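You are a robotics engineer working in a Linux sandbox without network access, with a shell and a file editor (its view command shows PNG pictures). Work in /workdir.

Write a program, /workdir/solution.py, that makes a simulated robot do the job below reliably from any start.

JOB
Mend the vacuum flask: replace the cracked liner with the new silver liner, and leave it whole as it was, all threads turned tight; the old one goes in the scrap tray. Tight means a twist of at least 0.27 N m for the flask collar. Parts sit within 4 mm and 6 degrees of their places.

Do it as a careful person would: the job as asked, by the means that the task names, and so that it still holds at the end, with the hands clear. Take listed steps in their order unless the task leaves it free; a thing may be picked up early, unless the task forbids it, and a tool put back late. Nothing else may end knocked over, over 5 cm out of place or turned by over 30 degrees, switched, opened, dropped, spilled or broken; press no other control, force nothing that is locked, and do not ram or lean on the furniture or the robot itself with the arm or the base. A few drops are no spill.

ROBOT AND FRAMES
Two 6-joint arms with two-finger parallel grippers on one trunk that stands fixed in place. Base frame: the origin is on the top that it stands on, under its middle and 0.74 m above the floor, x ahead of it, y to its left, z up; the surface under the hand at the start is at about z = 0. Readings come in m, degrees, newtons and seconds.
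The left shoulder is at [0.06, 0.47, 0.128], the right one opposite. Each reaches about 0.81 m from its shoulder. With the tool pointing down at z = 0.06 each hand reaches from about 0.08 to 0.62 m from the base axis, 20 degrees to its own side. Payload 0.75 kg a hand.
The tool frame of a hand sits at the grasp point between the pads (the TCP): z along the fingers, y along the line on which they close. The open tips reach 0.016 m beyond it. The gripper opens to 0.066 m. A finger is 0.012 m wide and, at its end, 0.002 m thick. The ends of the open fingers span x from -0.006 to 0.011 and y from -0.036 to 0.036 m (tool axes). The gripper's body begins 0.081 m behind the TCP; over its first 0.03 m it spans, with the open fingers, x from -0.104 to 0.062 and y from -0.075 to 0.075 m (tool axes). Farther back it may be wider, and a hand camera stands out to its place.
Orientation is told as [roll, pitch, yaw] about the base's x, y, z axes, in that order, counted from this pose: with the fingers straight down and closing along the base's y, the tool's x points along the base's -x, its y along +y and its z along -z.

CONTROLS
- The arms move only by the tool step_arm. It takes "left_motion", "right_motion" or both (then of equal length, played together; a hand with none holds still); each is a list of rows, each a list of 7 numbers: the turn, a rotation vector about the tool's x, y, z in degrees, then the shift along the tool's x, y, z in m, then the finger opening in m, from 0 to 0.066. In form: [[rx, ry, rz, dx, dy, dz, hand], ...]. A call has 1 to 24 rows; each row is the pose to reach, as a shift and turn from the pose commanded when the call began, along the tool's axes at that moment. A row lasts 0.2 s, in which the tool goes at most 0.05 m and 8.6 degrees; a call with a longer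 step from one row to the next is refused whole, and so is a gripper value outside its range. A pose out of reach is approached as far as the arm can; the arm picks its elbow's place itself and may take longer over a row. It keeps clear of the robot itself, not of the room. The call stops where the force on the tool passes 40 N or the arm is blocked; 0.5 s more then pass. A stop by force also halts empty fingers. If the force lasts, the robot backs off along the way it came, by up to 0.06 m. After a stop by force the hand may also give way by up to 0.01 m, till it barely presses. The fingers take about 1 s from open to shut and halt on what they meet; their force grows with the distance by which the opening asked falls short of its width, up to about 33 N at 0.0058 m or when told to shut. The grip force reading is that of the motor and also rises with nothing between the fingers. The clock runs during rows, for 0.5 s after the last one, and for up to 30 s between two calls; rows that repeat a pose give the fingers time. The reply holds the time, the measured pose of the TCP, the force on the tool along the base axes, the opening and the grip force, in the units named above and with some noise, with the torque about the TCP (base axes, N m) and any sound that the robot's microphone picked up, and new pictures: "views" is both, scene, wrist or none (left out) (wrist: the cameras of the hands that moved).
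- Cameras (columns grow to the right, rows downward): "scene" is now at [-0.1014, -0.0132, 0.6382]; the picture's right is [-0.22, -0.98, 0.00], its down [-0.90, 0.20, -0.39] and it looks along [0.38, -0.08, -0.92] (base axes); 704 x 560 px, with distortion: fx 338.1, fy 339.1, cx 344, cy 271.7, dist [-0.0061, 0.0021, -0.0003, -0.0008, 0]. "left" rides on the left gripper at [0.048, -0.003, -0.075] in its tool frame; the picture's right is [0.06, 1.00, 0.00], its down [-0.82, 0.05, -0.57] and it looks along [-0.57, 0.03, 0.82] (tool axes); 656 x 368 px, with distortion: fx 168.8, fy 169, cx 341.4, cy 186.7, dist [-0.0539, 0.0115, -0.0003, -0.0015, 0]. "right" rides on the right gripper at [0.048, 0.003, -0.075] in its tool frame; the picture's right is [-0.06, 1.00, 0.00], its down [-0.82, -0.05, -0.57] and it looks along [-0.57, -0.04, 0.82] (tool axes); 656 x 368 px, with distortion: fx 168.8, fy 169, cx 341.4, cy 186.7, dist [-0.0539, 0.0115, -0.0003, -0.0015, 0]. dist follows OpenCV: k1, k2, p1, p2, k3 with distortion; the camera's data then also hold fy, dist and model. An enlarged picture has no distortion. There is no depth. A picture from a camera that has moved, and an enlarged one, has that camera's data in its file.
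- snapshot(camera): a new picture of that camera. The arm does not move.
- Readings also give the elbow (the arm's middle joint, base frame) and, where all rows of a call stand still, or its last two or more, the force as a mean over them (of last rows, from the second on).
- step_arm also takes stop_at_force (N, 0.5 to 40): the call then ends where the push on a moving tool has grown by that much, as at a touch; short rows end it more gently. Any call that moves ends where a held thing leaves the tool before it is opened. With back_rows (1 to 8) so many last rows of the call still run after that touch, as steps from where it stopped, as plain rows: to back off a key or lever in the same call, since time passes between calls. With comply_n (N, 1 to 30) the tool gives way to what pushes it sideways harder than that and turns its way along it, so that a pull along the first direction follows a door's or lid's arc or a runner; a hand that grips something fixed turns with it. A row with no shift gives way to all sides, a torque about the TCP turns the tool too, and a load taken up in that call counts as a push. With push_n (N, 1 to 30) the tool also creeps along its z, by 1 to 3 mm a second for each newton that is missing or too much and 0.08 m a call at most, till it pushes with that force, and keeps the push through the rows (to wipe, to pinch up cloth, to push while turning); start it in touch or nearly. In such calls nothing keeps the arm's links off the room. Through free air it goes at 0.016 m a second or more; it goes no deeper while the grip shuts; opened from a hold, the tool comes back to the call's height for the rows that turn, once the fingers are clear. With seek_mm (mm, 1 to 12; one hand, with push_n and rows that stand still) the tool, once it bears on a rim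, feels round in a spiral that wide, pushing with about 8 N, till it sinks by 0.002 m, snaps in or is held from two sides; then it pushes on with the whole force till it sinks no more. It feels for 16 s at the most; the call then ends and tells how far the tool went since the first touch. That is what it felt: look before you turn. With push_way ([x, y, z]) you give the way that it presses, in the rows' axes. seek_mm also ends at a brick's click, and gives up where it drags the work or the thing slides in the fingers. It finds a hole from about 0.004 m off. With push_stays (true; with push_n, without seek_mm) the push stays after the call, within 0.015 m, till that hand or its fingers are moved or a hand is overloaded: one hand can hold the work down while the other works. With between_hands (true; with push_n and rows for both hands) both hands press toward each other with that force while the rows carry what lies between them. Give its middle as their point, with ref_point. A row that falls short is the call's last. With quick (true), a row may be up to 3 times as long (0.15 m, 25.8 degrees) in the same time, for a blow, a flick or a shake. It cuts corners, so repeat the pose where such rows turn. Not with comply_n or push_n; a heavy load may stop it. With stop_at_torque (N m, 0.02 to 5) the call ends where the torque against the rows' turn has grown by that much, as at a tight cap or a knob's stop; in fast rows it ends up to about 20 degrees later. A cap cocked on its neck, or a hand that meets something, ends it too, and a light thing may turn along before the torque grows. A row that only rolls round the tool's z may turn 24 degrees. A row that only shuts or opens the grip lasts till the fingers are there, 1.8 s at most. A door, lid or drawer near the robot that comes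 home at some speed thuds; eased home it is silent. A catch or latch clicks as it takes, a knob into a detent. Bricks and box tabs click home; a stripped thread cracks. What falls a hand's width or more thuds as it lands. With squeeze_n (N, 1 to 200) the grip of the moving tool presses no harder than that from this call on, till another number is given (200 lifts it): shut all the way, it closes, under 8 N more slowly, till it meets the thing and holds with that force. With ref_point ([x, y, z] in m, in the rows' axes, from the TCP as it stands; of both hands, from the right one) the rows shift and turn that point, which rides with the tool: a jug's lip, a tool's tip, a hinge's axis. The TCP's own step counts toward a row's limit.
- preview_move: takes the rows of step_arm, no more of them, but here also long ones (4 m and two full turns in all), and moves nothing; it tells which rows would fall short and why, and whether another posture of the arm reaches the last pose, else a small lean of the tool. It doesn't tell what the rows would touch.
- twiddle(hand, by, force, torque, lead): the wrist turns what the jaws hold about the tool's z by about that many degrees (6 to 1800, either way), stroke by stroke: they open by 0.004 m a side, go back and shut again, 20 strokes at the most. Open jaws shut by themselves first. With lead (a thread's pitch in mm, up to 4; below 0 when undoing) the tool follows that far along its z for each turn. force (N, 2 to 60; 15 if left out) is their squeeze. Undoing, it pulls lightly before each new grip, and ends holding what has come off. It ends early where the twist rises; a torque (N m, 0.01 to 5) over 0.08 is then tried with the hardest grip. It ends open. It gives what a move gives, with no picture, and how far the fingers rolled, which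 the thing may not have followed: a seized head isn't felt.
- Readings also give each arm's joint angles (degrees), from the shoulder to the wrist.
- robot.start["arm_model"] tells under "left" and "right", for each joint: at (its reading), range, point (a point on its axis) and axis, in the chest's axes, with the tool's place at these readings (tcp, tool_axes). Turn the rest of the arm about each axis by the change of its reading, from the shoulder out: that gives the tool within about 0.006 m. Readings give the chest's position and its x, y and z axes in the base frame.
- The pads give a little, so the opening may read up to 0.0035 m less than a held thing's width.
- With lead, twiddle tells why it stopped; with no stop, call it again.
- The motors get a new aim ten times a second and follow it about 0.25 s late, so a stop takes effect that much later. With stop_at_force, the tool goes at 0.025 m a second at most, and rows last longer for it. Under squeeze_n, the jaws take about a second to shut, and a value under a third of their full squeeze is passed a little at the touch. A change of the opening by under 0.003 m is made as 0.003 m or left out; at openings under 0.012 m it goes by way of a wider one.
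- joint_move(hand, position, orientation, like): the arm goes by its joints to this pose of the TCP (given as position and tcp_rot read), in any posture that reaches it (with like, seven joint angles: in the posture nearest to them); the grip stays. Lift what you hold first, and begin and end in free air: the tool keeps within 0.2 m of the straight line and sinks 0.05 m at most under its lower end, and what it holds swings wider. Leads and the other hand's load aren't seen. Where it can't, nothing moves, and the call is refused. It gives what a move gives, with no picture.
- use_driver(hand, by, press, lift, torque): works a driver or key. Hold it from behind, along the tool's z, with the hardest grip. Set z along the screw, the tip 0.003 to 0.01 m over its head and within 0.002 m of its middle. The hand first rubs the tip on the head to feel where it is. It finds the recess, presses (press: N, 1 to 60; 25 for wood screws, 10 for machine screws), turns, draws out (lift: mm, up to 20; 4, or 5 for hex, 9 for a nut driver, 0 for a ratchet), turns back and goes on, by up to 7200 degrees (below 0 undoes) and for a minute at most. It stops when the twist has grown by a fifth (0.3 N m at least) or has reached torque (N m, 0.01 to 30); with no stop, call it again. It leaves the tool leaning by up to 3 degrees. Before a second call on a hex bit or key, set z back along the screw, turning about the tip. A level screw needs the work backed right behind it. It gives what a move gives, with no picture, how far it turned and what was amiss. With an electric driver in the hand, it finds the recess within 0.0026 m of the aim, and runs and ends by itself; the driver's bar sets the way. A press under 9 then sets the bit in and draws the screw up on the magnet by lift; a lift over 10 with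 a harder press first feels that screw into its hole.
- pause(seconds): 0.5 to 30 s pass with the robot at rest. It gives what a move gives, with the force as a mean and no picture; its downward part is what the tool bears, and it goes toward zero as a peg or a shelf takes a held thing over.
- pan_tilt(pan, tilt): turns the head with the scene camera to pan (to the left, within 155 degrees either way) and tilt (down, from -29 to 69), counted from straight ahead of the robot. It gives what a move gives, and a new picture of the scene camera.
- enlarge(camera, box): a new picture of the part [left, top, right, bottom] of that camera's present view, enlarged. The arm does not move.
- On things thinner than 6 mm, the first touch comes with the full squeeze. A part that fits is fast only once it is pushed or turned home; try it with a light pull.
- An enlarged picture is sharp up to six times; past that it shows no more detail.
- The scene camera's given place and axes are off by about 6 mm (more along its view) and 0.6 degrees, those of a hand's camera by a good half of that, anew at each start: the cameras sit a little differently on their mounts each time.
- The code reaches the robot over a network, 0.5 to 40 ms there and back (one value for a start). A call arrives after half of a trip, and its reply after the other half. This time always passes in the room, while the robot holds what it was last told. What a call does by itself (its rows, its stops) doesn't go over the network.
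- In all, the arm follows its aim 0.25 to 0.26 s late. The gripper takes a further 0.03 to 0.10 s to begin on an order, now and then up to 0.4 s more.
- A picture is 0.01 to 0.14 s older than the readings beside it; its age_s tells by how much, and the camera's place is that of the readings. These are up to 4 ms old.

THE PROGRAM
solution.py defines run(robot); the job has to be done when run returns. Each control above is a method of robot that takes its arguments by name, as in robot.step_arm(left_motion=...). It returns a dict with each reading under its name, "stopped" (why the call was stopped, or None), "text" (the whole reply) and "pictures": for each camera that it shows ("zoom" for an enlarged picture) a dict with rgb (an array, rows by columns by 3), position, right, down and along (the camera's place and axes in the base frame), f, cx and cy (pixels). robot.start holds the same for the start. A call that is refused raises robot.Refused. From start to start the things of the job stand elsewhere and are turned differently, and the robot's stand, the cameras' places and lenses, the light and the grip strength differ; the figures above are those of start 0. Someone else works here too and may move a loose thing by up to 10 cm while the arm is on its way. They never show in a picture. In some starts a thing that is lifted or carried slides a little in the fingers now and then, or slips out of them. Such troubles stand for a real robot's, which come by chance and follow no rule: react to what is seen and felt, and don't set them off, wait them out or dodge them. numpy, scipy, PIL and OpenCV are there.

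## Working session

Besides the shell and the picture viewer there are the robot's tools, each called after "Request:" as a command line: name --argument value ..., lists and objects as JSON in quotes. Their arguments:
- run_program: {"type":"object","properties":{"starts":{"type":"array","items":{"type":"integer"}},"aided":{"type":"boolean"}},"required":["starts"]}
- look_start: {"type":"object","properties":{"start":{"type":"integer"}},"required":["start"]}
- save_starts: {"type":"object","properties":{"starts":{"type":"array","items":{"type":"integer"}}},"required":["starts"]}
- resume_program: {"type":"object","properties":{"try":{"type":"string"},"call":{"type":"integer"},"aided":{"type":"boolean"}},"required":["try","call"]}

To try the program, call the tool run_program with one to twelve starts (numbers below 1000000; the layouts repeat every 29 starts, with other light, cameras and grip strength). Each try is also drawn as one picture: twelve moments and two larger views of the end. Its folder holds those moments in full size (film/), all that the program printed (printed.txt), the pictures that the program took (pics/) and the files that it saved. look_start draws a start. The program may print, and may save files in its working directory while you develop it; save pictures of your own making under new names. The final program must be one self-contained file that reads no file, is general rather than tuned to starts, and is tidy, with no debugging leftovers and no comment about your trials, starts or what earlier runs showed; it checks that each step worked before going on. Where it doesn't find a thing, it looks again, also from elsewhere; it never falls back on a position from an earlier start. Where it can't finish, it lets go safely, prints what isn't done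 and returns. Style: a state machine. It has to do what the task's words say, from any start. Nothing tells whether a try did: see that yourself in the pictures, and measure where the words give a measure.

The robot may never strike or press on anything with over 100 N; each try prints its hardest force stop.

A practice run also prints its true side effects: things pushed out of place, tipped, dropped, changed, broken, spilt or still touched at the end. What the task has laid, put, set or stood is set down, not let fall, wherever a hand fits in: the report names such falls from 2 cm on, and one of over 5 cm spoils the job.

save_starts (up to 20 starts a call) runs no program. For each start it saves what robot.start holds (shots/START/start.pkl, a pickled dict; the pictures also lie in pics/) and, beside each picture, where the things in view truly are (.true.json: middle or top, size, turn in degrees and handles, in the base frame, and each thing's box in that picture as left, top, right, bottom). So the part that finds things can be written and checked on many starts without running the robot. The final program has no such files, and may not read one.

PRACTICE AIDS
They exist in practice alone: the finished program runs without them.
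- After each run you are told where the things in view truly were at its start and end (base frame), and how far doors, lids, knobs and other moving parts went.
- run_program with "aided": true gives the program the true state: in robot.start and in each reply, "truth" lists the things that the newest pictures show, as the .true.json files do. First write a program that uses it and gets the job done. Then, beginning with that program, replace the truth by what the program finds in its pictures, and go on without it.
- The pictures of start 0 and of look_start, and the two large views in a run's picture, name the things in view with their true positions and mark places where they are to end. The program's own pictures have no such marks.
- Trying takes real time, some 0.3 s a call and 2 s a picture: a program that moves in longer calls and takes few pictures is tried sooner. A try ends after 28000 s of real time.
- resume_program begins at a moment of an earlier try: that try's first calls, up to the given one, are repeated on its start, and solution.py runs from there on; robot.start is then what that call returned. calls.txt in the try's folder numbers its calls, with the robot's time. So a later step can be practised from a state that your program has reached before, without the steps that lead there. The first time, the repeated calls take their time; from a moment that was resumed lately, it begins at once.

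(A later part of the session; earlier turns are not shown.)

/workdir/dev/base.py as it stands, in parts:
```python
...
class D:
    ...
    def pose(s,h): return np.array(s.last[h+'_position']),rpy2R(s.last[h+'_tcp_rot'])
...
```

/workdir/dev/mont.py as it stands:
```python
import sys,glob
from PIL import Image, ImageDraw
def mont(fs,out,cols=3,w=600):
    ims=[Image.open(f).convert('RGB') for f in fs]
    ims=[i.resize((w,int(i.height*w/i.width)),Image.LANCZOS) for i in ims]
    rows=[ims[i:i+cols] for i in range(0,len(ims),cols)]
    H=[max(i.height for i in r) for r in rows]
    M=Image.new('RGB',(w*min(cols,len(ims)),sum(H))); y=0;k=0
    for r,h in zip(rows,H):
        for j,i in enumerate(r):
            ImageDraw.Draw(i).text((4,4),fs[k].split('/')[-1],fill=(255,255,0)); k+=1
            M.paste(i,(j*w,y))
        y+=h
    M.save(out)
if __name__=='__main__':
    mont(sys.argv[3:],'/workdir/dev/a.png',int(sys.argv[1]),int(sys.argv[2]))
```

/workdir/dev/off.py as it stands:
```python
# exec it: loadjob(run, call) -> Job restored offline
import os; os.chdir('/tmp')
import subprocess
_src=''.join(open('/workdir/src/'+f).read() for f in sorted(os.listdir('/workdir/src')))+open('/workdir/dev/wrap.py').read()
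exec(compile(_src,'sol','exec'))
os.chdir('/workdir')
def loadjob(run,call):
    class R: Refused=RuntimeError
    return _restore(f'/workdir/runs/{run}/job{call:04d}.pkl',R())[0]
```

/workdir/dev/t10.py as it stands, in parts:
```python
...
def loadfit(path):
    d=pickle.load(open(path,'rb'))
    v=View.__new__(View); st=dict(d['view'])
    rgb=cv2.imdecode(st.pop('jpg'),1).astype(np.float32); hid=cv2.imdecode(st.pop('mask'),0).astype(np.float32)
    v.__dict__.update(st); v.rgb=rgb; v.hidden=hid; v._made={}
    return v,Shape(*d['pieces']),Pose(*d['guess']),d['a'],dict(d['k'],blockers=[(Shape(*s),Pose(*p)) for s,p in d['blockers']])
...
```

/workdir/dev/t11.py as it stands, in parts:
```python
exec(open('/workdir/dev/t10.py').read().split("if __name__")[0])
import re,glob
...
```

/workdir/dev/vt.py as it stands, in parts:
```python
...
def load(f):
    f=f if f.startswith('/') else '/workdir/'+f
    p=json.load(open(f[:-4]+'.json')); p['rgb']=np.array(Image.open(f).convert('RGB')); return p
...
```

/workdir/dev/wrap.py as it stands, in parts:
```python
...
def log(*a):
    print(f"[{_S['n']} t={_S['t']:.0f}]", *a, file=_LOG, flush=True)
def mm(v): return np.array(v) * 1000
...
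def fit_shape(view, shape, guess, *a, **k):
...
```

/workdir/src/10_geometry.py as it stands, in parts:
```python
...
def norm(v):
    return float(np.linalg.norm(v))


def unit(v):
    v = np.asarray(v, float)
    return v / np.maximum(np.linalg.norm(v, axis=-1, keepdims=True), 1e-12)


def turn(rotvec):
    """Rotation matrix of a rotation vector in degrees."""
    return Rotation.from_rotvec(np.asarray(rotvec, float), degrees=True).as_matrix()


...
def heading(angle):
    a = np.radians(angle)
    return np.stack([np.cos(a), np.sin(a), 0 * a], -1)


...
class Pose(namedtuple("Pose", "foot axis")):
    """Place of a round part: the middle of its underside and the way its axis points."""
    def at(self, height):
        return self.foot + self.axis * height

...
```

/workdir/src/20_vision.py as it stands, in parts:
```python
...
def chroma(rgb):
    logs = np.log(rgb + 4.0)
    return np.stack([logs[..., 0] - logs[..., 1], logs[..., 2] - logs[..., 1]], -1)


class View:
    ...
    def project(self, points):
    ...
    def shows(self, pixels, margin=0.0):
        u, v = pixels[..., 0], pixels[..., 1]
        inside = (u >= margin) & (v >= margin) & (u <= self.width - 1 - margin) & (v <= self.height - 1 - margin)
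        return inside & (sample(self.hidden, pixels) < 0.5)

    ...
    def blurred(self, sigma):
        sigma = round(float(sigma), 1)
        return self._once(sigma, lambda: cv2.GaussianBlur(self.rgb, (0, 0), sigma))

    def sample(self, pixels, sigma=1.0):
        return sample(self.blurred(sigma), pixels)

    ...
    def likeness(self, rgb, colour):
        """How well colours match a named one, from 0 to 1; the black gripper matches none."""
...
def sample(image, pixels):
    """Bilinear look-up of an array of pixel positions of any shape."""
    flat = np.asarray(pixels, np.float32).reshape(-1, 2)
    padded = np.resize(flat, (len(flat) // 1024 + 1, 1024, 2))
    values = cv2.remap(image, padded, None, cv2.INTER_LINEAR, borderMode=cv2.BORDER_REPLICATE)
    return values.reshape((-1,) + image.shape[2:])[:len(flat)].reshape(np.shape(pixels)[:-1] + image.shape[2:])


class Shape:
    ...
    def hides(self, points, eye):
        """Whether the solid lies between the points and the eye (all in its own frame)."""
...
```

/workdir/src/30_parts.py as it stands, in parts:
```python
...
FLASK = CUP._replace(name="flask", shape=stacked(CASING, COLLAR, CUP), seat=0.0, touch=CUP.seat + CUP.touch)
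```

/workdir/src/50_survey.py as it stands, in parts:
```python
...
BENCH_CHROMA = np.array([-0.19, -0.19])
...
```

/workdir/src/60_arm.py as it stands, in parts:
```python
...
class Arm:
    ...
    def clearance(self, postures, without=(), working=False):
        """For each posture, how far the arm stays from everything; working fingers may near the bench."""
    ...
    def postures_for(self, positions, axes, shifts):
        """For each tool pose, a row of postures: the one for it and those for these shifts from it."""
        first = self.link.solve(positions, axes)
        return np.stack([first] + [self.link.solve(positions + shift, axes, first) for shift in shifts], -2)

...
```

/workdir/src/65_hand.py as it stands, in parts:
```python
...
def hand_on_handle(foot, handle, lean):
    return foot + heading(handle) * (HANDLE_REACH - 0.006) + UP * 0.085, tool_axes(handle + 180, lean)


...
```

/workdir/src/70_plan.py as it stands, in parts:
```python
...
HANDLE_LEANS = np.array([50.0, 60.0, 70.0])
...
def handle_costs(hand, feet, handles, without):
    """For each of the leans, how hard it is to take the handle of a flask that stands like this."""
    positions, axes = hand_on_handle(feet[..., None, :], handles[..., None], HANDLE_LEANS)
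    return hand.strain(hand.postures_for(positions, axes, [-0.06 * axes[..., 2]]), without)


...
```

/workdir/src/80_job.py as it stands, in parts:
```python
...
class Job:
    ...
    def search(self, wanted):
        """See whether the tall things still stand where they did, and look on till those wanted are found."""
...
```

```bash
cd /workdir; grep -n "TROUBLE" runs/052_start34/log.txt | head -5; for k in 1 2 3; do n=$(grep -n "TROUBLE" runs/052_start34/log.txt | sed -n ${k}p | cut -d: -f1); sed -n "$((n-12)),$((n+28))p" runs/052_start34/log.txt | grep -v "^\S* \S*   [LR] [145]r" | cut -c1-150; echo; done
```

```text
594:[459 t=750] !! TROUBLE the seal is not where it should be
626:[486 t=792] !! TROUBLE neither arm can move the seal
1095:[866 t=1330] !! TROUBLE the flask does not show in the fingers
1120:[884 t=1356] !! TROUBLE the right arm cannot get at the cup
1141:[899 t=1374] !! TROUBLE the right arm cannot get at the cup
[449 t=734] == PUT_ON inside=['new liner']
[450 t=738]   R 13r p=[ 142.1 -121.   226.9] q=[79.3 -1.1 91.7 -4.5 88.1 33.6] F=[0.9, 1.7, 3.8] Mz=0.01 gap=65.8/0   
[453 t=740]   fit#68 cream+red top=[148.5 -83.5 136.5] d=[1.  0.2 1.8] ax=[ 0.3 -0.4] sup=0.69 sc=0.68
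[454 t=740]   fit#69 None top=[148.9 -85.9 189.9] d=[ 0.4 -2.4  0.4] ax=[ 0.5 -0.6] sup=0.86 sc=0.75
[455 t=746]   R 19r p=[ 475.1 -377.    59.9] q=[14.6 18.5 98.2 -4.9 61.9 -1.2] F=[0.3, -0.6, 1.7] Mz=0.0 gap=65.8/0   
[456 t=746]   fit#70 orange top=[ 438.7 -331.1    9. ] d=[-22.6  29.6  -3. ] ax=[0.2 0.2] sup=0.69 sc=0.71
[457 t=748]   R 6r p=[ 453.8 -350.7   35.1] q=[ 18.7  18.6 103.3  -4.6  56.8   2.6] F=[1.8, -0.6, 2.8] Mz=0.01 gap=65.8/0   
[458 t=750]  > slide n=2 within=1.0 off [-0.9  0.1 -0.3] sag [0.07, -1.22, -0.35] play [0.08, 1.03, 0.29, 0.06, 0.1, 0.06]
[459 t=750]   fit#71 orange top=[ 430.9 -307.9   -3.9] d=[ -7.8  23.1 -13. ] ax=[-0.1  0.2] sup=0.18 sc=0.13
[459 t=750] !! TROUBLE the seal is not where it should be
[459 t=750] == RECOVER inside=['new liner']
[463 t=756]   R 8r p=[ 450.8 -349.7   80.2] q=[19.1 14.8 99.5 -4.5 65.6  3.4] F=[0.1, 0.1, -4.1] Mz=0.03 gap=65.8/0   
[464 t=756] == SURVEY inside=['new liner']
[465 t=759]   R 11r p=[ 285.5 -427.8  342. ] q=[ 14.3 -21.2  89.3  -4.6 110.8  13.6] F=[1.1, -0.1, -4.3] Mz=0.04 gap=65.8/0   
[467 t=760]   fit#72 tarnish top=[ 89.5 148.  182.9] d=[6.7 1.7 1.4] ax=[-0.2  0.1] sup=0.80 sc=0.72
[467 t=760]  > find_part cracked liner True [ 82.8 146.3   5.5]
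[468 t=760]   fit#73 orange top=[ 435.2 -322.7   11.2] d=[-3.5  8.4  2.2] ax=[-0.1  0.2] sup=0.51 sc=0.56
[469 t=760]   fit#74 orange top=[ 434.7 -322.4   11.9] d=[-3.3 -0.4 -0.1] ax=[-0.1  0.2] sup=0.52 sc=0.55
[469 t=760]  > find_part seal False [ 438.7 -331.    -3. ]
[472 t=768]   L 9r p=[200.1  18.7 121.8] q=[ 57.3  11.4 110.   60.8  46.1 -97.9] F=[4.1, -7.4, -2.7] Mz=0.21 gap=66.0/0   
[473 t=772]   L 19r p=[287.  419.6 339.1] q=[ 14.  -21.4  89.9  -1.8 109.4  14.3] F=[0.0, 0.0, -5.3] Mz=0.0 gap=66.0/0   
[475 t=774]   fit#75 orange top=[ 436.4 -320.8   11.5] d=[-2.3 10.3  2.5] ax=[-0.1  0.2] sup=0.53 sc=0.54
[476 t=774]   fit#76 orange top=[ 435.9 -320.5   12. ] d=[-2.1  1.5 -0. ] ax=[-0.1  0.1] sup=0.52 sc=0.52
[476 t=774]  > find_part seal False [ 438.7 -331.    -3. ]
[478 t=778]   fit#77 orange top=[ 433.  -323.5    9.9] d=[-5.7  7.5  0.9] ax=[-0.1  0.1] sup=0.54 sc=0.57
[479 t=778]   fit#78 orange top=[ 432.6 -323.3   10.4] d=[-1.4 -1.3 -1.6] ax=[0.  0.1] sup=0.53 sc=0.58
[479 t=778]  > find_part seal False [ 438.7 -331.    -3. ]
[480 t=784]   L 15r p=[ 57.8 132.2 325.8] q=[ 91.3   1.2  69.6  -1.6 112.5   1.5] F=[0.6, 7.3, -6.3] Mz=-0.03 gap=66.0/0   
[482 t=784]   fit#79 orange top=[ 438.7 -331.     9. ] d=[0. 0. 0.] ax=[0. 0.] sup=0.00 sc=0.00
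[482 t=784]  > find_part seal False [ 438.7 -331.    -3. ]
[483 t=788]   L 10r p=[298.3 230.4 326. ] q=[ 46.5   1.3  69.5  -2.4 112.5   1. ] F=[-4.8, 3.5, -4.9] Mz=-0.04 gap=66.0/0   
[485 t=788]   fit#80 orange top=[ 430.2 -322.4    8.8] d=[-8.5  8.6 -0.2] ax=[-0.4  0.8] sup=0.74 sc=0.64

[476 t=774]  > find_part seal False [ 438.7 -331.    -3. ]
[478 t=778]   fit#77 orange top=[ 433.  -323.5    9.9] d=[-5.7  7.5  0.9] ax=[-0.1  0.1] sup=0.54 sc=0.57
[479 t=778]   fit#78 orange top=[ 432.6 -323.3   10.4] d=[-1.4 -1.3 -1.6] ax=[0.  0.1] sup=0.53 sc=0.58
[479 t=778]  > find_part seal False [ 438.7 -331.    -3. ]
[480 t=784]   L 15r p=[ 57.8 132.2 325.8] q=[ 91.3   1.2  69.6  -1.6 112.5   1.5] F=[0.6, 7.3, -6.3] Mz=-0.03 gap=66.0/0   
[482 t=784]   fit#79 orange top=[ 438.7 -331.     9. ] d=[0. 0. 0.] ax=[0. 0.] sup=0.00 sc=0.00
[482 t=784]  > find_part seal False [ 438.7 -331.    -3. ]
[483 t=788]   L 10r p=[298.3 230.4 326. ] q=[ 46.5   1.3  69.5  -2.4 112.5   1. ] F=[-4.8, 3.5, -4.9] Mz=-0.04 gap=66.0/0   
[485 t=788]   fit#80 orange top=[ 430.2 -322.4    8.8] d=[-8.5  8.6 -0.2] ax=[-0.4  0.8] sup=0.74 sc=0.64
[485 t=788]  > find_part seal True [ 430.1 -322.2   -3. ]
[486 t=792]   L 9r p=[288.7 417.2 341.8] q=[ 14.3 -20.9  89.   -1.6 109.7  14.4] F=[5.9, -2.0, 6.5] Mz=-0.04 gap=66.0/0   
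[486 t=792] == MAKE_HANDY inside=['new liner']
[486 t=792] !! TROUBLE neither arm can move the seal
[486 t=792] == RECOVER inside=['new liner']
[490 t=798]   L 7r p=[288.1 420.2 385.2] q=[ 13.5 -17.3  76.7  -1.6 118.4  14. ] F=[-4.6, 1.8, -8.8] Mz=0.0 gap=66.0/0   
[495 t=804]   R 7r p=[ 281.8 -424.3  392.5] q=[ 14.9 -17.6  75.4  -4.4 120.4  14. ] F=[-4.6, -2.0, -7.3] Mz=0.03 gap=65.8/0   
[496 t=805] == SURVEY inside=['new liner']
[500 t=809]   fit#81 cream+red top=[152.  -92.7 139.3] d=[ 3.5 -9.3  2.8] ax=[-0.6  0.4] sup=0.66 sc=0.61
[500 t=809]   handle 66 q=0.87
[500 t=809]  > find_flask True [148.5 -83.5   1.5] 66.0
[501 t=809]   fit#82 tarnish top=[ 89.6 148.1 182.7] d=[6.9 1.8 1.2] ax=[-0.2  0.1] sup=0.82 sc=0.73
[501 t=809]  > find_part cracked liner True [ 82.8 146.3   5.5]
[501 t=809] == STEADY inside=['new liner']
[502 t=817]   L 19r p=[198.6  27.1 114. ] q=[ 57.3  10.4 112.7  61.4  44.1 -98.9] F=[1.7, -1.2, 3.0] Mz=-0.18 gap=66.0/0   
[503 t=817]   fit#83 cream+red top=[148.6 -89.  135.3] d=[ 0.1 -5.5 -1.3] ax=[0.1 1. ] sup=0.75 sc=0.62
[503 t=817]   handle 64 q=0.91

[860 t=1318]  > feel short 0.1 off [-1.  -0.7 -0. ]
[862 t=1321]   R 6r p=[144.6 -72.3 232.3] q=[ 85.9  14.3  72.3 -16.6 101.5 128.4] F=[-1.2, -9.0, -8.4] Mz=0.04 gap=57.3/33   
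[863 t=1321]   fit#123 cream+red+cream+red top=[143.9 -77.8 235.7] d=[-0.4 -1.2  0.8] ax=[ 1.  -0.3] sup=0.87 sc=0.71
[863 t=1321]  > check_hold flask touch@[2.  0.4 7. ] tilt [-15.8   0.4]
[864 t=1326]   R 19r p=[189.3 -26.6 223.2] q=[75.2 20.4 63.  -3.3 95.7 32. ] F=[-3.0, -11.3, -7.0] Mz=-0.03 gap=57.0/32   
[865 t=1330]   R 19r p=[248.    8.4 226.7] q=[ 65.1  26.   54.4   8.8  90.2 -56. ] F=[-5.7, -11.2, -9.9] Mz=-0.03 gap=57.0/32   
[866 t=1330]   fit#124 cream+red+cream+red top=[240.2  15.9 231.8] d=[-8.6 11.8 -4. ] ax=[-2.  -0.6] sup=0.29 sc=0.20
[866 t=1330]   fit#125 cream+red+cream+red top=[243.4  10.5 232.8] d=[-5.4  6.4 -3. ] ax=[ 0. -4.] sup=0.31 sc=0.29
[866 t=1330] !! TROUBLE the flask does not show in the fingers
[866 t=1330] == RECOVER inside=['new liner', 'seal', 'collar', 'cork', 'cup']
[870 t=1337]   L 7r p=[283.7 420.7 388.7] q=[ 14.  -18.   76.6  -2.1 118.7  14.3] F=[-5.2, 0.8, -8.6] Mz=-0.12 gap=66.0/0   
[875 t=1344]   R 6r p=[245.2   8.3 212. ] q=[ 65.2  24.4  60.    9.5  85.5 -56.9] F=[3.2, 8.3, 18.0] Mz=0.02 gap=56.8/32   
[875 t=1344]  > feel short 9.0 off [-3.3  0.   9. ]
[878 t=1348]   R 9r p=[251.2  -4.6 258.9] q=[ 63.7  24.3  51.    9.9  94.7 -56.4] F=[-3.6, -9.8, -5.3] Mz=0.01 gap=66.0/0   
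[879 t=1349] == SURVEY inside=['new liner', 'seal', 'collar', 'cork', 'cup']
[881 t=1355]   R 19r p=[ 285.1 -424.4  337.9] q=[ 15.4 -21.2  90.2  -4.8 110.3  14.1] F=[5.1, 1.9, 6.2] Mz=0.06 gap=66.0/0   
[883 t=1356]   fit#126 cream+red+orange+cream+cork+red top=[231.5  30.  217.7] d=[-18.4  27.1   0.7] ax=[-0.2  0.1] sup=0.77 sc=0.61
[883 t=1356]   handle 215 q=0.45
[883 t=1356]  > find_flask True [232.3  29.9   0. ] 215.0
[884 t=1356]   fit#127 tarnish top=[ 89.6 148.1 182.8] d=[6.8 1.7 1.2] ax=[-0.1  0.1] sup=0.77 sc=0.71
[884 t=1356]  > find_part cracked liner True [ 82.8 146.3   5.5]
[884 t=1356] == FASTEN inside=['new liner', 'seal', 'collar', 'cork', 'cup']
[884 t=1356] !! TROUBLE the right arm cannot get at the cup
[884 t=1356] == RECOVER inside=['new liner', 'seal', 'collar', 'cork', 'cup']
```

```bash
cd /workdir; grep -n "== BRING\|== STEADY\|== SCRAP\|> lower" runs/052_start40/log.txt | head -12 | cut -c1-170; cat > dev/tB.py <<'EOF'
exec(open('/workdir/dev/off.py').read())
import glob,re
L=open('/workdir/runs/052_start40/log.txt').read().split('\n')
calls=[int(re.match(r'\[(\d+)',l)[1]) for l in L if '== STEADY' in l]
for c in calls[:2]:
    job=loadjob('052_start40',c); room=job.room; hand=job.steadier
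    print(c, mm(room.flask.foot), room.handle, job.station, [(p.name,mm(q.foot)) for p,q in room.loose.items()], mm(room.tray.middle), room.tray.yaw)
    for h in (-20,-10,0,10,20):
        positions, axes = hand_on_handle(room.flask.foot[None,:], np.array([room.handle+h]), HANDLE_LEANS)
        P=hand.postures_for(positions, axes, [-0.06 * axes[..., 2]])
        print(h, mm(hand.clearance(P.reshape(-1,6),["flask"],True)), handle_costs(hand, room.flask.foot, np.array(room.handle+h), ["flask"]))
EOF
python3 dev/tB.py
```

```text
47:[30 t=64] == BRING_FLASK inside=['cracked liner', 'seal', 'collar', 'cork', 'cup'] station=[ 100. -140.    0.] 54
75:[51 t=98]  > lower short 0.0 target [ 100. -140.    0.]
91:[62 t=115] == BRING_FLASK inside=['cracked liner', 'seal', 'collar', 'cork', 'cup'] station=[ 100. -140.    0.] 54
117:[81 t=145]  > lower short 0.1 target [ 100. -140.    0.]
133:[92 t=160] == STEADY inside=['cracked liner', 'seal', 'collar', 'cork', 'cup']
182:[127 t=219]  > lower short -2.1 target [ 420. -320.    0.]
226:[160 t=271]  > lower short -1.2 target [ 340. -460.    0.]
328:[243 t=427]  > lower short -1.5 target [ 480. -480.    0.]
379:[283 t=488]  > lower short 0.5 target [   0. -240.    0.]
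393:[294 t=506] == SCRAP inside=['cracked liner']
454:[347 t=589]  > lower short 0.4 target [160.3  89.7   4. ]
474:[361 t=606] == STEADY inside=[]
92 [ 101.8 -139.5    0.1] 53.0 Station(foot=array([ 0.1, -0.1,  0. ]), handle=np.float64(53.75172907052604), scrap=-0.05) [('new liner', array([ 279.6, -326.1,   -0. ]))] [166.2 137.5   0. ] -95.625
-20 [ 35.   34.7  26.1  -1.2   1.3 -33.5] [ 0. inf inf]
-10 [35.  35.  35.  27.3 24.6 -3.2] [0.  0.1 inf]
0 [35.  35.  27.8 35.  12.  30.6] [0.  0.1 0.9]
10 [35.  35.  25.5 35.   8.1 28.6] [0.  0.1 1.2]
20 [35.  35.  25.5 35.   8.1 28.6] [0.  0.1 1.2]
361 [ 102.5 -141.2    1. ] 57.0 Station(foot=array([ 0.1, -0.1,  0. ]), handle=np.float64(53.75172907052604), scrap=-0.05) [('new liner', array([ 279.6, -326.1,   -0. ])), ('cup', array([ 420.4, -320.2,   -2.1])), ('cork', array([ 340.6, -459.3,   -1.2])), ('collar', array([ 480.4, -479.5,   -1.5])), ('seal', array([   0.5, -240.3,    0.5])), ('cracked liner', array([161.7,  89.1,   4.4]))] [166.2 140.3   0. ] -95.0
-20 [ 35.   35.   34.7   9.2  10.4 -22.4] [0.  1.1 inf]
-10 [20.3  4.7 15.7  4.7 13.   6.6] [inf inf 1.3]
0 [ 10.  -23.3   4.3 -33.2  -0.5 -33.2] [inf inf inf]
10 [-19.1 -23.3 -31.8 -39.2 -34.5 -45.3] [inf inf inf]
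20 [-26.2 -37.4 -49.9 -44.4 -62.4 -54.7] [inf inf inf]
```

```bash
cd /workdir; cat > dev/slides.py <<'EOF'
import sys,re,glob,numpy as np
tot=[]
for f in sorted(glob.glob(f'/workdir/runs/{sys.argv[1]}_start*/log.txt')):
    R=[(int(m[1]),np.array(m[3].split(),float)) for m in re.finditer(r'> slide n=(\d+) within=([\d.]+) off \[(.*?)\]',open(f).read())]
    n=np.array([r[0] for r in R]); e=np.array([np.hypot(*r[1][:2]) for r in R]); tot+=list(n)
    print(f.split('/')[-2], len(n), 'mean %.1f'%n.mean(), 'n>=10:',(n>=10).sum(), 'errs', e[n>=10].round(1))
print(np.bincount(tot))
EOF
python3 dev/slides.py 052; python3 dev/mont.py 3 420 runs/052_start34/fit070.jpg runs/052_start34/fit071.jpg runs/052_start34/fit073.jpg runs/052_start34/fit123.jpg runs/052_start34/fit124.jpg runs/052_start34/fit125.jpg;  for r in 13 31; do for n in $(grep -n "TROUBLE" runs/052_start$r/log.txt | cut -d: -f1); do sed -n "$((n-7)),$((n))p" runs/052_start$r/log.txt | cut -c1-150; echo; done; done
```

```text
052_start13 46 mean 1.9 n>=10: 1 errs [0.8]
052_start29 23 mean 1.6 n>=10: 0 errs []
052_start30 34 mean 1.5 n>=10: 0 errs []
052_start31 52 mean 2.8 n>=10: 2 errs [1.6 0.9]
052_start32 49 mean 2.0 n>=10: 1 errs [1.2]
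052_start33 47 mean 1.9 n>=10: 0 errs []
052_start34 53 mean 2.1 n>=10: 2 errs [1.1 0.9]
052_start35 47 mean 2.4 n>=10: 2 errs [1.  1.2]
052_start36 47 mean 2.1 n>=10: 0 errs []
052_start39 29 mean 1.2 n>=10: 0 errs []
052_start40 21 mean 1.4 n>=10: 0 errs []
052_start47 47 mean 1.5 n>=10: 0 errs []
[131 128 105  46  31  17  11   8   6   4   8]
[408 t=692]   R 1r p=[190.9  42.3  87.6] q=[ 66.6  18.6 107.4  70.2  26.3 -93.1] F=[-0.6, 0.0, 0.6] Mz=-0.01 gap=30.1/0 {'squeeze_n': 200}  
[409 t=693]   R 1r p=[190.7  42.5  87.8] q=[ 66.6  18.6 107.4  70.4  26.3 -93.2] F=[0.3, -0.6, -0.4] Mz=-0.02 gap=10.5/33 {'squeeze_n': 200}  
[410 t=693]   fit#59 cream+red top=[181.6 114.6 135.3] d=[-0.5 -1.3  4.4] ax=[0.1 0.5] sup=0.68 sc=0.58
[411 t=693]   fit#60 None top=[180.5 113.2 188. ] d=[-1.1 -1.4 -0.3] ax=[0.1 0.2] sup=0.89 sc=0.74
[412 t=698]   L 15r p=[-131.7  222.2  242.9] q=[126.8  -7.7  96.    1.4  93.2 -80.2] F=[-3.8, -6.5, 3.3] Mz=0.01 gap=66.0/0   
[413 t=701]   L 15r p=[-214.9  384.4   56.9] q=[ 161.9   -2.   127.3    1.4   56.4 -108.3] F=[-1.0, -0.3, 4.3] Mz=-0.01 gap=66.0/0   
[414 t=701]   fit#61 orange top=[-216.2  365.8    9.7] d=[ 24.  -15.1  -0.3] ax=[-0.1 -0. ] sup=0.05 sc=0.04
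[414 t=701] !! TROUBLE the seal is not where it should be

[62 t=120]   R 4r p=[  69.4 -138.1   41.2] q=[88.5 27.3 95.  -0.2 91.7 -1.7] F=[0.4, 1.6, 2.2] Mz=-0.05 gap=32.5/32   
[63 t=122]   R 4r p=[  69.6 -139.9   38.2] q=[88.5 27.5 95.5 -0.3 91.4 -1.8] F=[0.2, 2.3, 3.9] Mz=-0.08 gap=32.5/33   
[64 t=122]   fit#20 None top=[  72.9 -130.6   35.1] d=[3.1 0.2 4.1] ax=[ 5.1 57.1] sup=0.50 sc=0.42
[64 t=122]  > check_hold new liner touch@[ 4.2 -2.3  9.6] tilt [-47.7  -1.8]
[65 t=127]   R 20r p=[ 113.1 -162.5  211.9] q=[ 67.3   5.8  92.   21.4 107.2 -42.6] F=[-0.2, 0.4, 1.0] Mz=0.09 gap=31.4/33   
[66 t=132]   R 19r p=[ 275.9 -125.8  176. ] q=[  34.4   11.1  102.5   55.2   81.7 -115.6] F=[1.3, 1.6, 1.2] Mz=0.15 gap=31.4/33   
[67 t=133]   R 4r p=[ 277.8 -125.1  180.5] q=[  34.3   11.3  101.2   54.9   82.5 -116. ] F=[-6.7, -3.3, -2.3] Mz=-0.21 gap=31.4/32   
[67 t=133] !! TROUBLE the new liner has left the fingers

[671 t=1101]   L 1r p=[109.4 -89.6  86.7] q=[ 74.6  25.5  96.2  63.8  34.3 -90.4] F=[-0.8, 1.1, -0.9] Mz=0.04 gap=30.0/0 {'squeeze_n': 200}  
[672 t=1102]   L 1r p=[109.1 -89.5  86.8] q=[ 74.6  25.5  96.2  63.8  34.4 -90.5] F=[-2.3, 2.5, 0.0] Mz=0.19 gap=12.9/33 {'squeeze_n': 200}  
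[673 t=1102]   fit#97 cream+red top=[  71.1 -149.6  133.3] d=[-0.6 -0.9  0.5] ax=[-0.7 -1.1] sup=0.57 sc=0.60
[674 t=1107]   R 18r p=[ 453.8 -355.6  107.1] q=[16.5 13.9 95.2 -0.6 71.8 -1.4] F=[1.0, -0.5, 3.1] Mz=-0.02 gap=65.5/0   
[675 t=1109]   R 4r p=[ 457.3 -353.6  105.7] q=[16.5 14.5 94.5 -0.4 71.7 -1.5] F=[-8.8, -4.0, 0.2] Mz=-0.02 gap=65.5/0   
[676 t=1110]   R 4r p=[ 458.7 -353.9  109.9] q=[16.8 14.1 94.3 -1.2 71.7 -1.1] F=[2.6, 0.0, -2.4] Mz=0.01 gap=65.5/0   
[677 t=1110]   fit#98 cream top=[ 447.6 -347.3   64.3] d=[-10.8  11.   -1.6] ax=[-0.   0.1] sup=0.00 sc=0.02
[677 t=1110] !! TROUBLE the collar is not where it should be
```

View /workdir/dev/a.png

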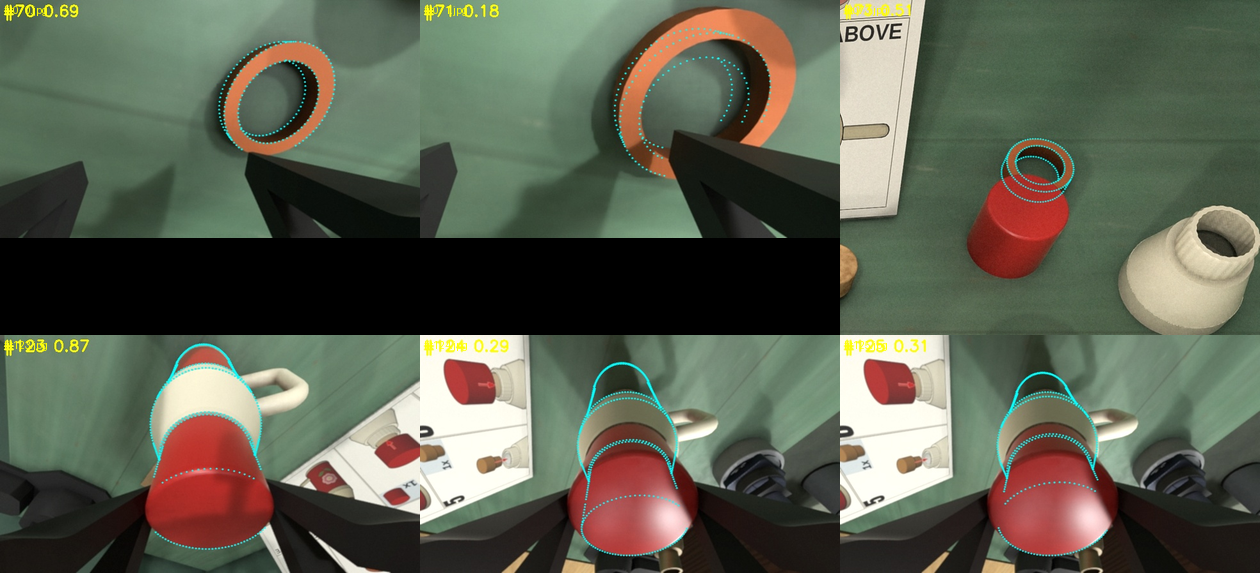

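```bash
cd /workdir; ls runs | tail -3; cat dev/t10.py; cat src/10_geometry.py src/25_fingers.py src/00_head.py
```

```text
052_start39
052_start40
052_start47
exec(open('/workdir/dev/vt.py').read())
import pickle
def loadfit(path):
    d=pickle.load(open(path,'rb'))
    v=View.__new__(View); st=dict(d['view'])
    rgb=cv2.imdecode(st.pop('jpg'),1).astype(np.float32); hid=cv2.imdecode(st.pop('mask'),0).astype(np.float32)
    v.__dict__.update(st); v.rgb=rgb; v.hidden=hid; v._made={}
    return v,Shape(*d['pieces']),Pose(*d['guess']),d['a'],dict(d['k'],blockers=[(Shape(*s),Pose(*p)) for s,p in d['blockers']])
if __name__=='__main__':
    v,shape,guess,a,k=loadfit('runs/035_start9/fit035.pkl')
    y=unit(v.axes[0]*[1,1,0]); x=np.cross(y,UP)
    for sy in (1,.97,.95,.93):
        for sx in (1,1.02,1.04):
            S=np.eye(3)+(1/sy-1)*np.outer(y,y)+(1/sx-1)*np.outer(x,x)
            w=copy(v); w.origin=guess.foot+S@(v.origin-guess.foot); w.axes=v.axes@np.linalg.inv(S)
            f=fit_shape(w,shape,guess,*a,**k)
            print(sy,sx,np.round((f.pose.foot-guess.foot)*1000,1),np.round(np.degrees(f.pose.axis[:2]),1),round(f.support,2),round(f.score,2))

# --------------------------------------------------------------------------------------
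# Geometry
# --------------------------------------------------------------------------------------

UP = np.array([0.0, 0.0, 1.0])
FINGERS_DOWN = np.diag([-1.0, 1.0, -1.0])


def norm(v):
    return float(np.linalg.norm(v))


def unit(v):
    v = np.asarray(v, float)
    return v / np.maximum(np.linalg.norm(v, axis=-1, keepdims=True), 1e-12)


def turn(rotvec):
    """Rotation matrix of a rotation vector in degrees."""
    return Rotation.from_rotvec(np.asarray(rotvec, float), degrees=True).as_matrix()


def rotvec_of(matrix):
    return Rotation.from_matrix(matrix).as_rotvec(degrees=True)


def wrap(angle):
    return (angle + 180.0) % 360.0 - 180.0


def bearing(v):
    return np.degrees(np.arctan2(v[..., 1], v[..., 0]))


def heading(angle):
    a = np.radians(angle)
    return np.stack([np.cos(a), np.sin(a), 0 * a], -1)


def at_height(p, z):
    return np.array([p[0], p[1], z], float)


def angle_between(a, b):
    return float(np.degrees(np.arctan2(norm(np.cross(a, b)), np.dot(a, b))))


def swing(a, b):
    """The shortest rotation that takes direction a to direction b."""
    return turn(unit(np.cross(a, b) + [1e-11, 0, 0]) * angle_between(a, b))


def about(axis, angles):
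    """Rotation matrices about coordinate axis 1 (y) or 2 (z)."""
    i, j = (axis + 1) % 3, (axis + 2) % 3
    a = np.radians(angles)
    matrices = np.zeros(np.shape(a) + (3, 3))
    matrices[..., axis, axis] = 1
    matrices[..., i, i] = matrices[..., j, j] = np.cos(a)
    matrices[..., j, i], matrices[..., i, j] = np.sin(a), -np.sin(a)
    return matrices


def tool_axes(yaw, lean=0.0):
    """Tool axes with the fingers leaning from straight down toward the bearing yaw."""
    return about(2, yaw) @ about(1, -lean) @ FINGERS_DOWN


def lattice(*axes):
    return np.stack(np.meshgrid(*axes, indexing="ij"), -1).reshape(-1, len(axes))


def least(costs):
    """The index of an array's lowest entry."""
    return np.unravel_index(np.argmin(costs), np.shape(costs))


class Pose(namedtuple("Pose", "foot axis")):
    """Place of a round part: the middle of its underside and the way its axis points."""

    def at(self, height):
        return self.foot + self.axis * height

    def raised(self, height):
        return Pose(self.at(height), self.axis)

    @property
    def tilt(self):
        return angle_between(self.axis, UP)

def climb(score, start, steps, count, rounds):
    """Maximise score over ever finer grids; the first has count steps to each side of start."""
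    best, steps = np.array(start, float), np.array(steps, float)
    for level in range(rounds):
        marks = [np.arange(-n, n + 1) for n in (count if level == 0 else np.minimum(count, 2))]
        trials = best + np.stack(np.meshgrid(*marks), -1).reshape(-1, len(best)) * steps
        values = np.concatenate([score(part, level) for part in np.array_split(trials, len(trials) // 3000 + 1)])
        best, steps = trials[np.argmax(values)], steps / 2
    return best, float(values.max())


# Outline of a fingertip as the hand camera sees it: tool axes, y counted from the pad's face.
FINGERTIP = np.array([[11.7, 4.6, 4.0], [8.4, 1.4, 16.0], [8.4, 0.0, 16.0], [-1.5, 0.0, 16.0], [-3.4, 0.0, 4.0]]) / 1000


def hide_fingers(view, position, axes, gap):
    section = np.array([[10.5, -1.0, 17.5], [-3.5, -1.0, 17.5], [10.5, 3.5, 17.5], [25.0, 18.0, -35.0],
                        [20.0, -1.0, -35.0], [-12.0, -1.0, -35.0], [-12.0, 18.0, -35.0]]) / 1000
    for side in (1, -1):
        view.hide((section + [0, gap / 2, 0]) * [1, side, 1] @ axes.T + position)


def find_camera_offset(view, gap):
    """From a view in tool axes: where the camera sits off its stated place, and how clearly that shows."""
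    corners = np.array([(FINGERTIP + [0, gap / 2, 0]) * [1, side, 1] for side in (1, -1)])
    shares = np.linspace(0.15, 0.85, 7)[:, None]
    starts, ends = corners[:, :-1, None], corners[:, 1:, None]
    points = (starts + (ends - starts) * shares).reshape(-1, 3)
    along = unit(view.project(ends) - view.project(starts))
    outward = along[..., ::-1] * [-1, 1] * np.array([1, -1])[:, None, None, None]
    outward = np.repeat(outward.reshape(-1, 2), len(shares), 0)

    def score(offsets, level):
        width = max(5.0 / 2 ** level, 1.2)
        pixels = view.project(points - offsets[:, None])
        inner, outer = (view.sample(pixels + outward * width * s, width * 0.7)[..., 1] for s in (-1, 1))
        return np.mean(np.clip((outer - inner) / (outer + inner + 10), -0.1, 0.2), -1)

    return climb(score, np.zeros(3), [0.001, 0.001, 0.002], (9, 8, 6), 5)


"""Mend a vacuum flask: swap its cracked liner for the new one and build it up again.

One arm (the worker, on the side away from the scrap tray) handles the parts from above;
the other (the steadier) holds the casing by its handle.  The arms' readings are only
roughly true, so every grasp and every fit is aimed by matching the outlines of the round
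parts in the pictures.  Lengths are in metres and angles in degrees.
"""
from collections import namedtuple
from contextlib import suppress
from copy import copy
from enum import Enum
from functools import lru_cache, partial

import cv2
import numpy as np
from scipy import ndimage
from scipy.optimize import least_squares
from scipy.spatial.transform import Rotation
```

```bash
cd /workdir; cat dev/vt.py | head -20; cat > dev/t20.py <<'EOF'
exec(open('/workdir/dev/t10.py').read().split("if __name__")[0])
import glob,re
np.set_printoptions(precision=2,suppress=True,linewidth=200)
for f in sorted(glob.glob('/workdir/runs/05[0-2]_start*/log.txt')):
    t=open(f).read(); i=t.find("== FASTEN inside=['new liner', 'seal']")
    if i<0: continue
    m=re.search(r'fit#(\d+) orange .*sup=([\d.]+) sc=([\d.]+)',t[i:])
    p=f.replace('log.txt','fit%03d.pkl'%int(m[1]))
    v,shape,guess,a,k=loadfit(p); fit=Pose(*pickle.load(open(p,'rb'))['fit'][0])
    pts=fit.at(0.012)+heading(np.arange(0,360,5))*0.022
    px=v.project(pts); keep=v.shows(px)
    for o,pl in k['blockers']: keep&=~o.hides(pts-pl.foot,v.origin-pl.foot)
    rgb=v.sample(px[keep]); c=chroma(rgb)
    allc=chroma(v.blurred(1.0))[v.hidden==0]; b=allc[np.linalg.norm(allc-BENCH_CHROMA,axis=-1)<0.17]
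    print(f.split('/')[-2], m[2], m[3], 'n',keep.sum(),'rgb',np.median(rgb,0).round(), 'chroma',np.median(c,0),'like %.2f'%v.likeness(rgb,'orange').mean(),'bench',np.median(b,0)-BENCH_CHROMA)
EOF
python3 dev/t20.py
```

```text
import glob,json,pickle,sys,time
exec(''.join(open(f).read() for f in sorted(glob.glob('/workdir/src/*.py'))))
from PIL import Image
np.set_printoptions(precision=1,suppress=True,linewidth=170)
def load(f):
    f=f if f.startswith('/') else '/workdir/'+f
    p=json.load(open(f[:-4]+'.json')); p['rgb']=np.array(Image.open(f).convert('RGB')); return p
def draw(view,items,sc=2,gain=1.0):
    im=np.clip(cv2.resize(view.rgb,None,fx=sc,fy=sc,interpolation=cv2.INTER_CUBIC)*gain,0,255).astype(np.uint8)
    for k,(shape,pose) in enumerate(items):
        l=outline_in(view,shape,pose,[x for j,x in enumerate(items) if j!=k])
        for p,w in zip(l.pixels,l.weights): cv2.circle(im,tuple(np.round(((p+0.5)*sc-0.5)*16).astype(int)),16,(0,255,255) if w>0.5 else (255,255,0),-1,cv2.LINE_AA,4)
    return im
def sheet(ims,cols,out='/workdir/dev/a.png',w=None):
    if w: ims=[cv2.resize(i,(w,int(i.shape[0]*w/i.shape[1])),interpolation=cv2.INTER_AREA) for i in ims]
    W=max(i.shape[1] for i in ims); rows=[ims[i:i+cols] for i in range(0,len(ims),cols)]; H=[max(i.shape[0] for i in r) for r in rows]
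    M=np.zeros((sum(H),W*min(cols,len(ims)),3),np.uint8); y=0
    for r,h in zip(rows,H):
        for j,i in enumerate(r): M[y:y+i.shape[0],j*W:j*W+i.shape[1]]=i
        y+=h
050_start11 0.74 0.67 n 57 rgb [168. 107.  71.] chroma [ 0.47 -0.37] like 0.66 bench [0.01 0.05]
050_start2 0.75 0.66 n 61 rgb [153.  90.  60.] chroma [ 0.51 -0.41] like 0.97 bench [-0.    0.04]
050_start3 0.76 0.62 n 46 rgb [99. 59. 41.] chroma [ 0.53 -0.35] like 0.82 bench [0.01 0.03]
050_start4 0.67 0.64 n 31 rgb [87. 54. 39.] chroma [ 0.02 -0.1 ] like 0.26 bench [-0.    0.03]
050_start5 0.86 0.77 n 42 rgb [147.  87.  58.] chroma [ 0.51 -0.41] like 0.88 bench [-0.02  0.01]
050_start7 0.83 0.79 n 42 rgb [85. 48. 33.] chroma [ 0.54 -0.38] like 0.94 bench [0.01 0.05]
050_start8 0.75 0.70 n 62 rgb [125.  69.  46.] chroma [ 0.54 -0.41] like 0.64 bench [ 0.03 -0.  ]
050_start9 0.74 0.66 n 60 rgb [78. 58. 39.] chroma [ 0.51 -0.36] like 0.61 bench [0.02 0.  ]
051_start12 0.86 0.81 n 43 rgb [139.  81.  50.] chroma [ 0.52 -0.46] like 0.97 bench [-0.02 -0.03]
051_start14 0.84 0.74 n 44 rgb [96. 52. 33.] chroma [ 0.59 -0.42] like 0.92 bench [ 0.1  -0.06]
051_start15 0.88 0.76 n 43 rgb [117.  64.  39.] chroma [ 0.56 -0.46] like 0.91 bench [0.02 0.01]
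051_start16 0.51 0.55 n 43 rgb [53. 30. 18.] chroma [ 0.52 -0.42] like 0.78 bench [-0.05  0.08]
051_start17 0.93 0.76 n 42 rgb [125.  70.  43.] chroma [ 0.58 -0.45] like 0.93 bench [0.02 0.02]
051_start18 0.85 0.77 n 43 rgb [163.  88.  52.] chroma [ 0.59 -0.5 ] like 0.98 bench [ 0.06 -0.06]
051_start19 0.81 0.69 n 43 rgb [102.  65.  43.] chroma [ 0.53 -0.4 ] like 0.89 bench [0.04 0.01]
051_start8 0.65 0.62 n 42 rgb [73. 43. 28.] chroma [ 0.52 -0.38] like 0.86 bench [ 0.05 -0.  ]
051_start9 0.84 0.74 n 42 rgb [63. 41. 28.] chroma [ 0.53 -0.4 ] like 0.93 bench [0.02 0.01]
052_start13 0.68 0.54 n 42 rgb [117.  71.  51.] chroma [ 0.51 -0.37] like 0.79 bench [0.04 0.01]
052_start30 0.30 0.37 n 42 rgb [93. 64. 46.] chroma [ 0.48 -0.26] like 0.42 bench [-0.03  0.1 ]
052_start31 0.62 0.57 n 42 rgb [68. 40. 26.] chroma [ 0.47 -0.35] like 0.74 bench [0.   0.05]
052_start32 0.81 0.66 n 43 rgb [94. 52. 32.] chroma [ 0.55 -0.42] like 0.90 bench [0.01 0.04]
052_start33 0.62 0.54 n 38 rgb [128.  78.  56.] chroma [ 0.48 -0.31] like 0.55 bench [-0.03  0.08]
052_start34 0.84 0.74 n 43 rgb [127.  74.  49.] chroma [ 0.53 -0.37] like 0.89 bench [0.01 0.02]
052_start35 0.80 0.68 n 43 rgb [66. 37. 21.] chroma [ 0.59 -0.47] like 0.92 bench [0.04 0.  ]
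052_start36 0.81 0.83 n 42 rgb [96. 52. 30.] chroma [ 0.58 -0.48] like 0.91 bench [ 0.05 -0.05]
052_start39 0.42 0.44 n 45 rgb [101.  56.  30.] chroma [ 0.58 -0.54] like 0.88 bench [-0.    0.01]
052_start47 0.91 0.85 n 43 rgb [153.  86.  57.] chroma [ 0.54 -0.4 ] like 0.98 bench [-0.    0.04]
```

```bash
cd /workdir; grep -h "TROUBLE" runs/04[5-9]*/log.txt runs/05[0-2]*/log.txt 2>/dev/null | sed 's/.*TROUBLE //' | cut -c1-70 | sort | uniq -c | sort -rn | head -40; for r in 051_start8 052_start32 052_start47; do grep -n "snap\|pop\|== FASTEN.*cup\|== PUT_ON.*cork" runs/$r/log.txt | cut -c1-40,95-200; done; cat > dev/t21.py <<'EOF'
exec(open('/workdir/dev/t10.py').read().split("if __name__")[0])
v,shape,guess,a,k=loadfit('runs/052_start34/fit124.pkl')
piv=guess.at(FLASK.touch); y=unit(v.axes[0]*[1,1,0])
for ang in (0,8,-8,16,-16,24,-24):
    R=turn(y*ang); g=Pose(piv+R@(guess.foot-piv),R@guess.axis)
    t=time.time(); f=fit_shape(v,shape,g,0.008,5.0,0.008)
    print(ang,round(f.support,2),round(f.score,2),np.degrees(f.pose.axis[:2]),1000*(f.pose.at(FLASK.touch)-piv),round(time.time()-t,2))
EOF
python3 dev/t21.py
```

```text
     21 the seal is not on the liner's neck
     12 the handle is out of reach
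     11 the left arm finds no free way
     10 the right arm was stopped in row 4 (right hand): the force on the tool
     10 the new liner is not where it should be
      9 the right arm cannot get at the cup
      6 the right arm was stopped in row 3 (right hand): the force on the tool
      5 the collar is not where it should be
      5 the collar does not run down its thread
      4 the casing is not where it should be
      3 the seal is nowhere to be seen
      3 the right arm was stopped in row 13 (right hand): the held thing left 
      3 the cup does not show in the fingers
      2 the seal is not where it should be
      2 the new liner does not go in
      2 the cup is not where it should be
      2 the cracked liner does not come down on its place
      1 the seal has left the fingers
      1 the right arm was stopped in row 6 (right hand): the held thing left t
      1 the right arm was stopped in row 5 (right hand): the held thing left t
      1 the right arm was stopped in row 4 (right hand): the held thing left t
      1 the right arm was stopped in row 24 (right hand): the held thing left 
      1 the right arm was stopped in row 22 (right hand): the held thing left 
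      1 the right arm was stopped in row 17 (right hand): the held thing left 
      1 the right arm was stopped in row 16 (right hand): the held thing left 
      1 the right arm was stopped in row 15 (right hand): the held thing left 
      1 the new liner has left the fingers
      1 the looks at the flask do not agree
      1 the left arm was stopped in row 17 (left hand): the held thing left th
      1 the left arm is held up
      1 the flask does not show in the fingers
      1 the fingers met something on their way round the flask
      1 neither arm can move the seal
114:[83 t=155]   R 5r p=[  75.1 -130.6  -2.7] Mz=-0.02 gap=57.7/28   heard: pop
829:[692 t=1080] == PUT_ON inside=['new 
884:[740 t=1154] == FASTEN inside=['new 
900:[756 t=1171]   R 2r p=[  71.5 -119.74, 22.7] Mz=-0.03 gap=19.8/0   heard: snap
180:[130 t=234]   R 5r p=[  91.6 -139.6 , -5.1] Mz=0.01 gap=57.2/32   heard: pop
912:[722 t=1144] == PUT_ON inside=['new 
976:[776 t=1225] == FASTEN inside=['new 
993:[792 t=1243]   R 2r p=[  88.  -127.2, 23.3] Mz=-0.03 gap=19.8/0   heard: snap
173:[123 t=219]   R 4r p=[  82.4 -136.8  -4.4] Mz=-0.02 gap=57.6/32   heard: pop
910:[720 t=1164] == PUT_ON inside=['new 
966:[766 t=1237] == FASTEN inside=['new 
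979:[778 t=1250]   R 2r p=[  77.1 -126. , 26.5] Mz=0.02 gap=20.2/0   heard: snap
0 0.29 0.24 [-2.3  0.8] [-9.  13.5 -4.4] 0.81
8 0.28 0.18 [-5.8  3.7] [-12.7  17.1  -4.9] 1.15
-8 0.68 0.62 [  4.8 -10.2] [ 0.3 -1.5 -0.2] 0.63
16 0.17 0.13 [-2.3 14.2] [-3.   2.7  7.2] 0.71
-16 0.67 0.62 [  4.8 -10.2] [ 0.3 -1.5 -0.2] 0.34
24 0.18 0.14 [-4.1 21.7] [-3.8  0.7 12.3] 0.52
-24 0.68 0.55 [  4.8 -10.2] [ 0.3 -1.5 -0.2] 0.61
```

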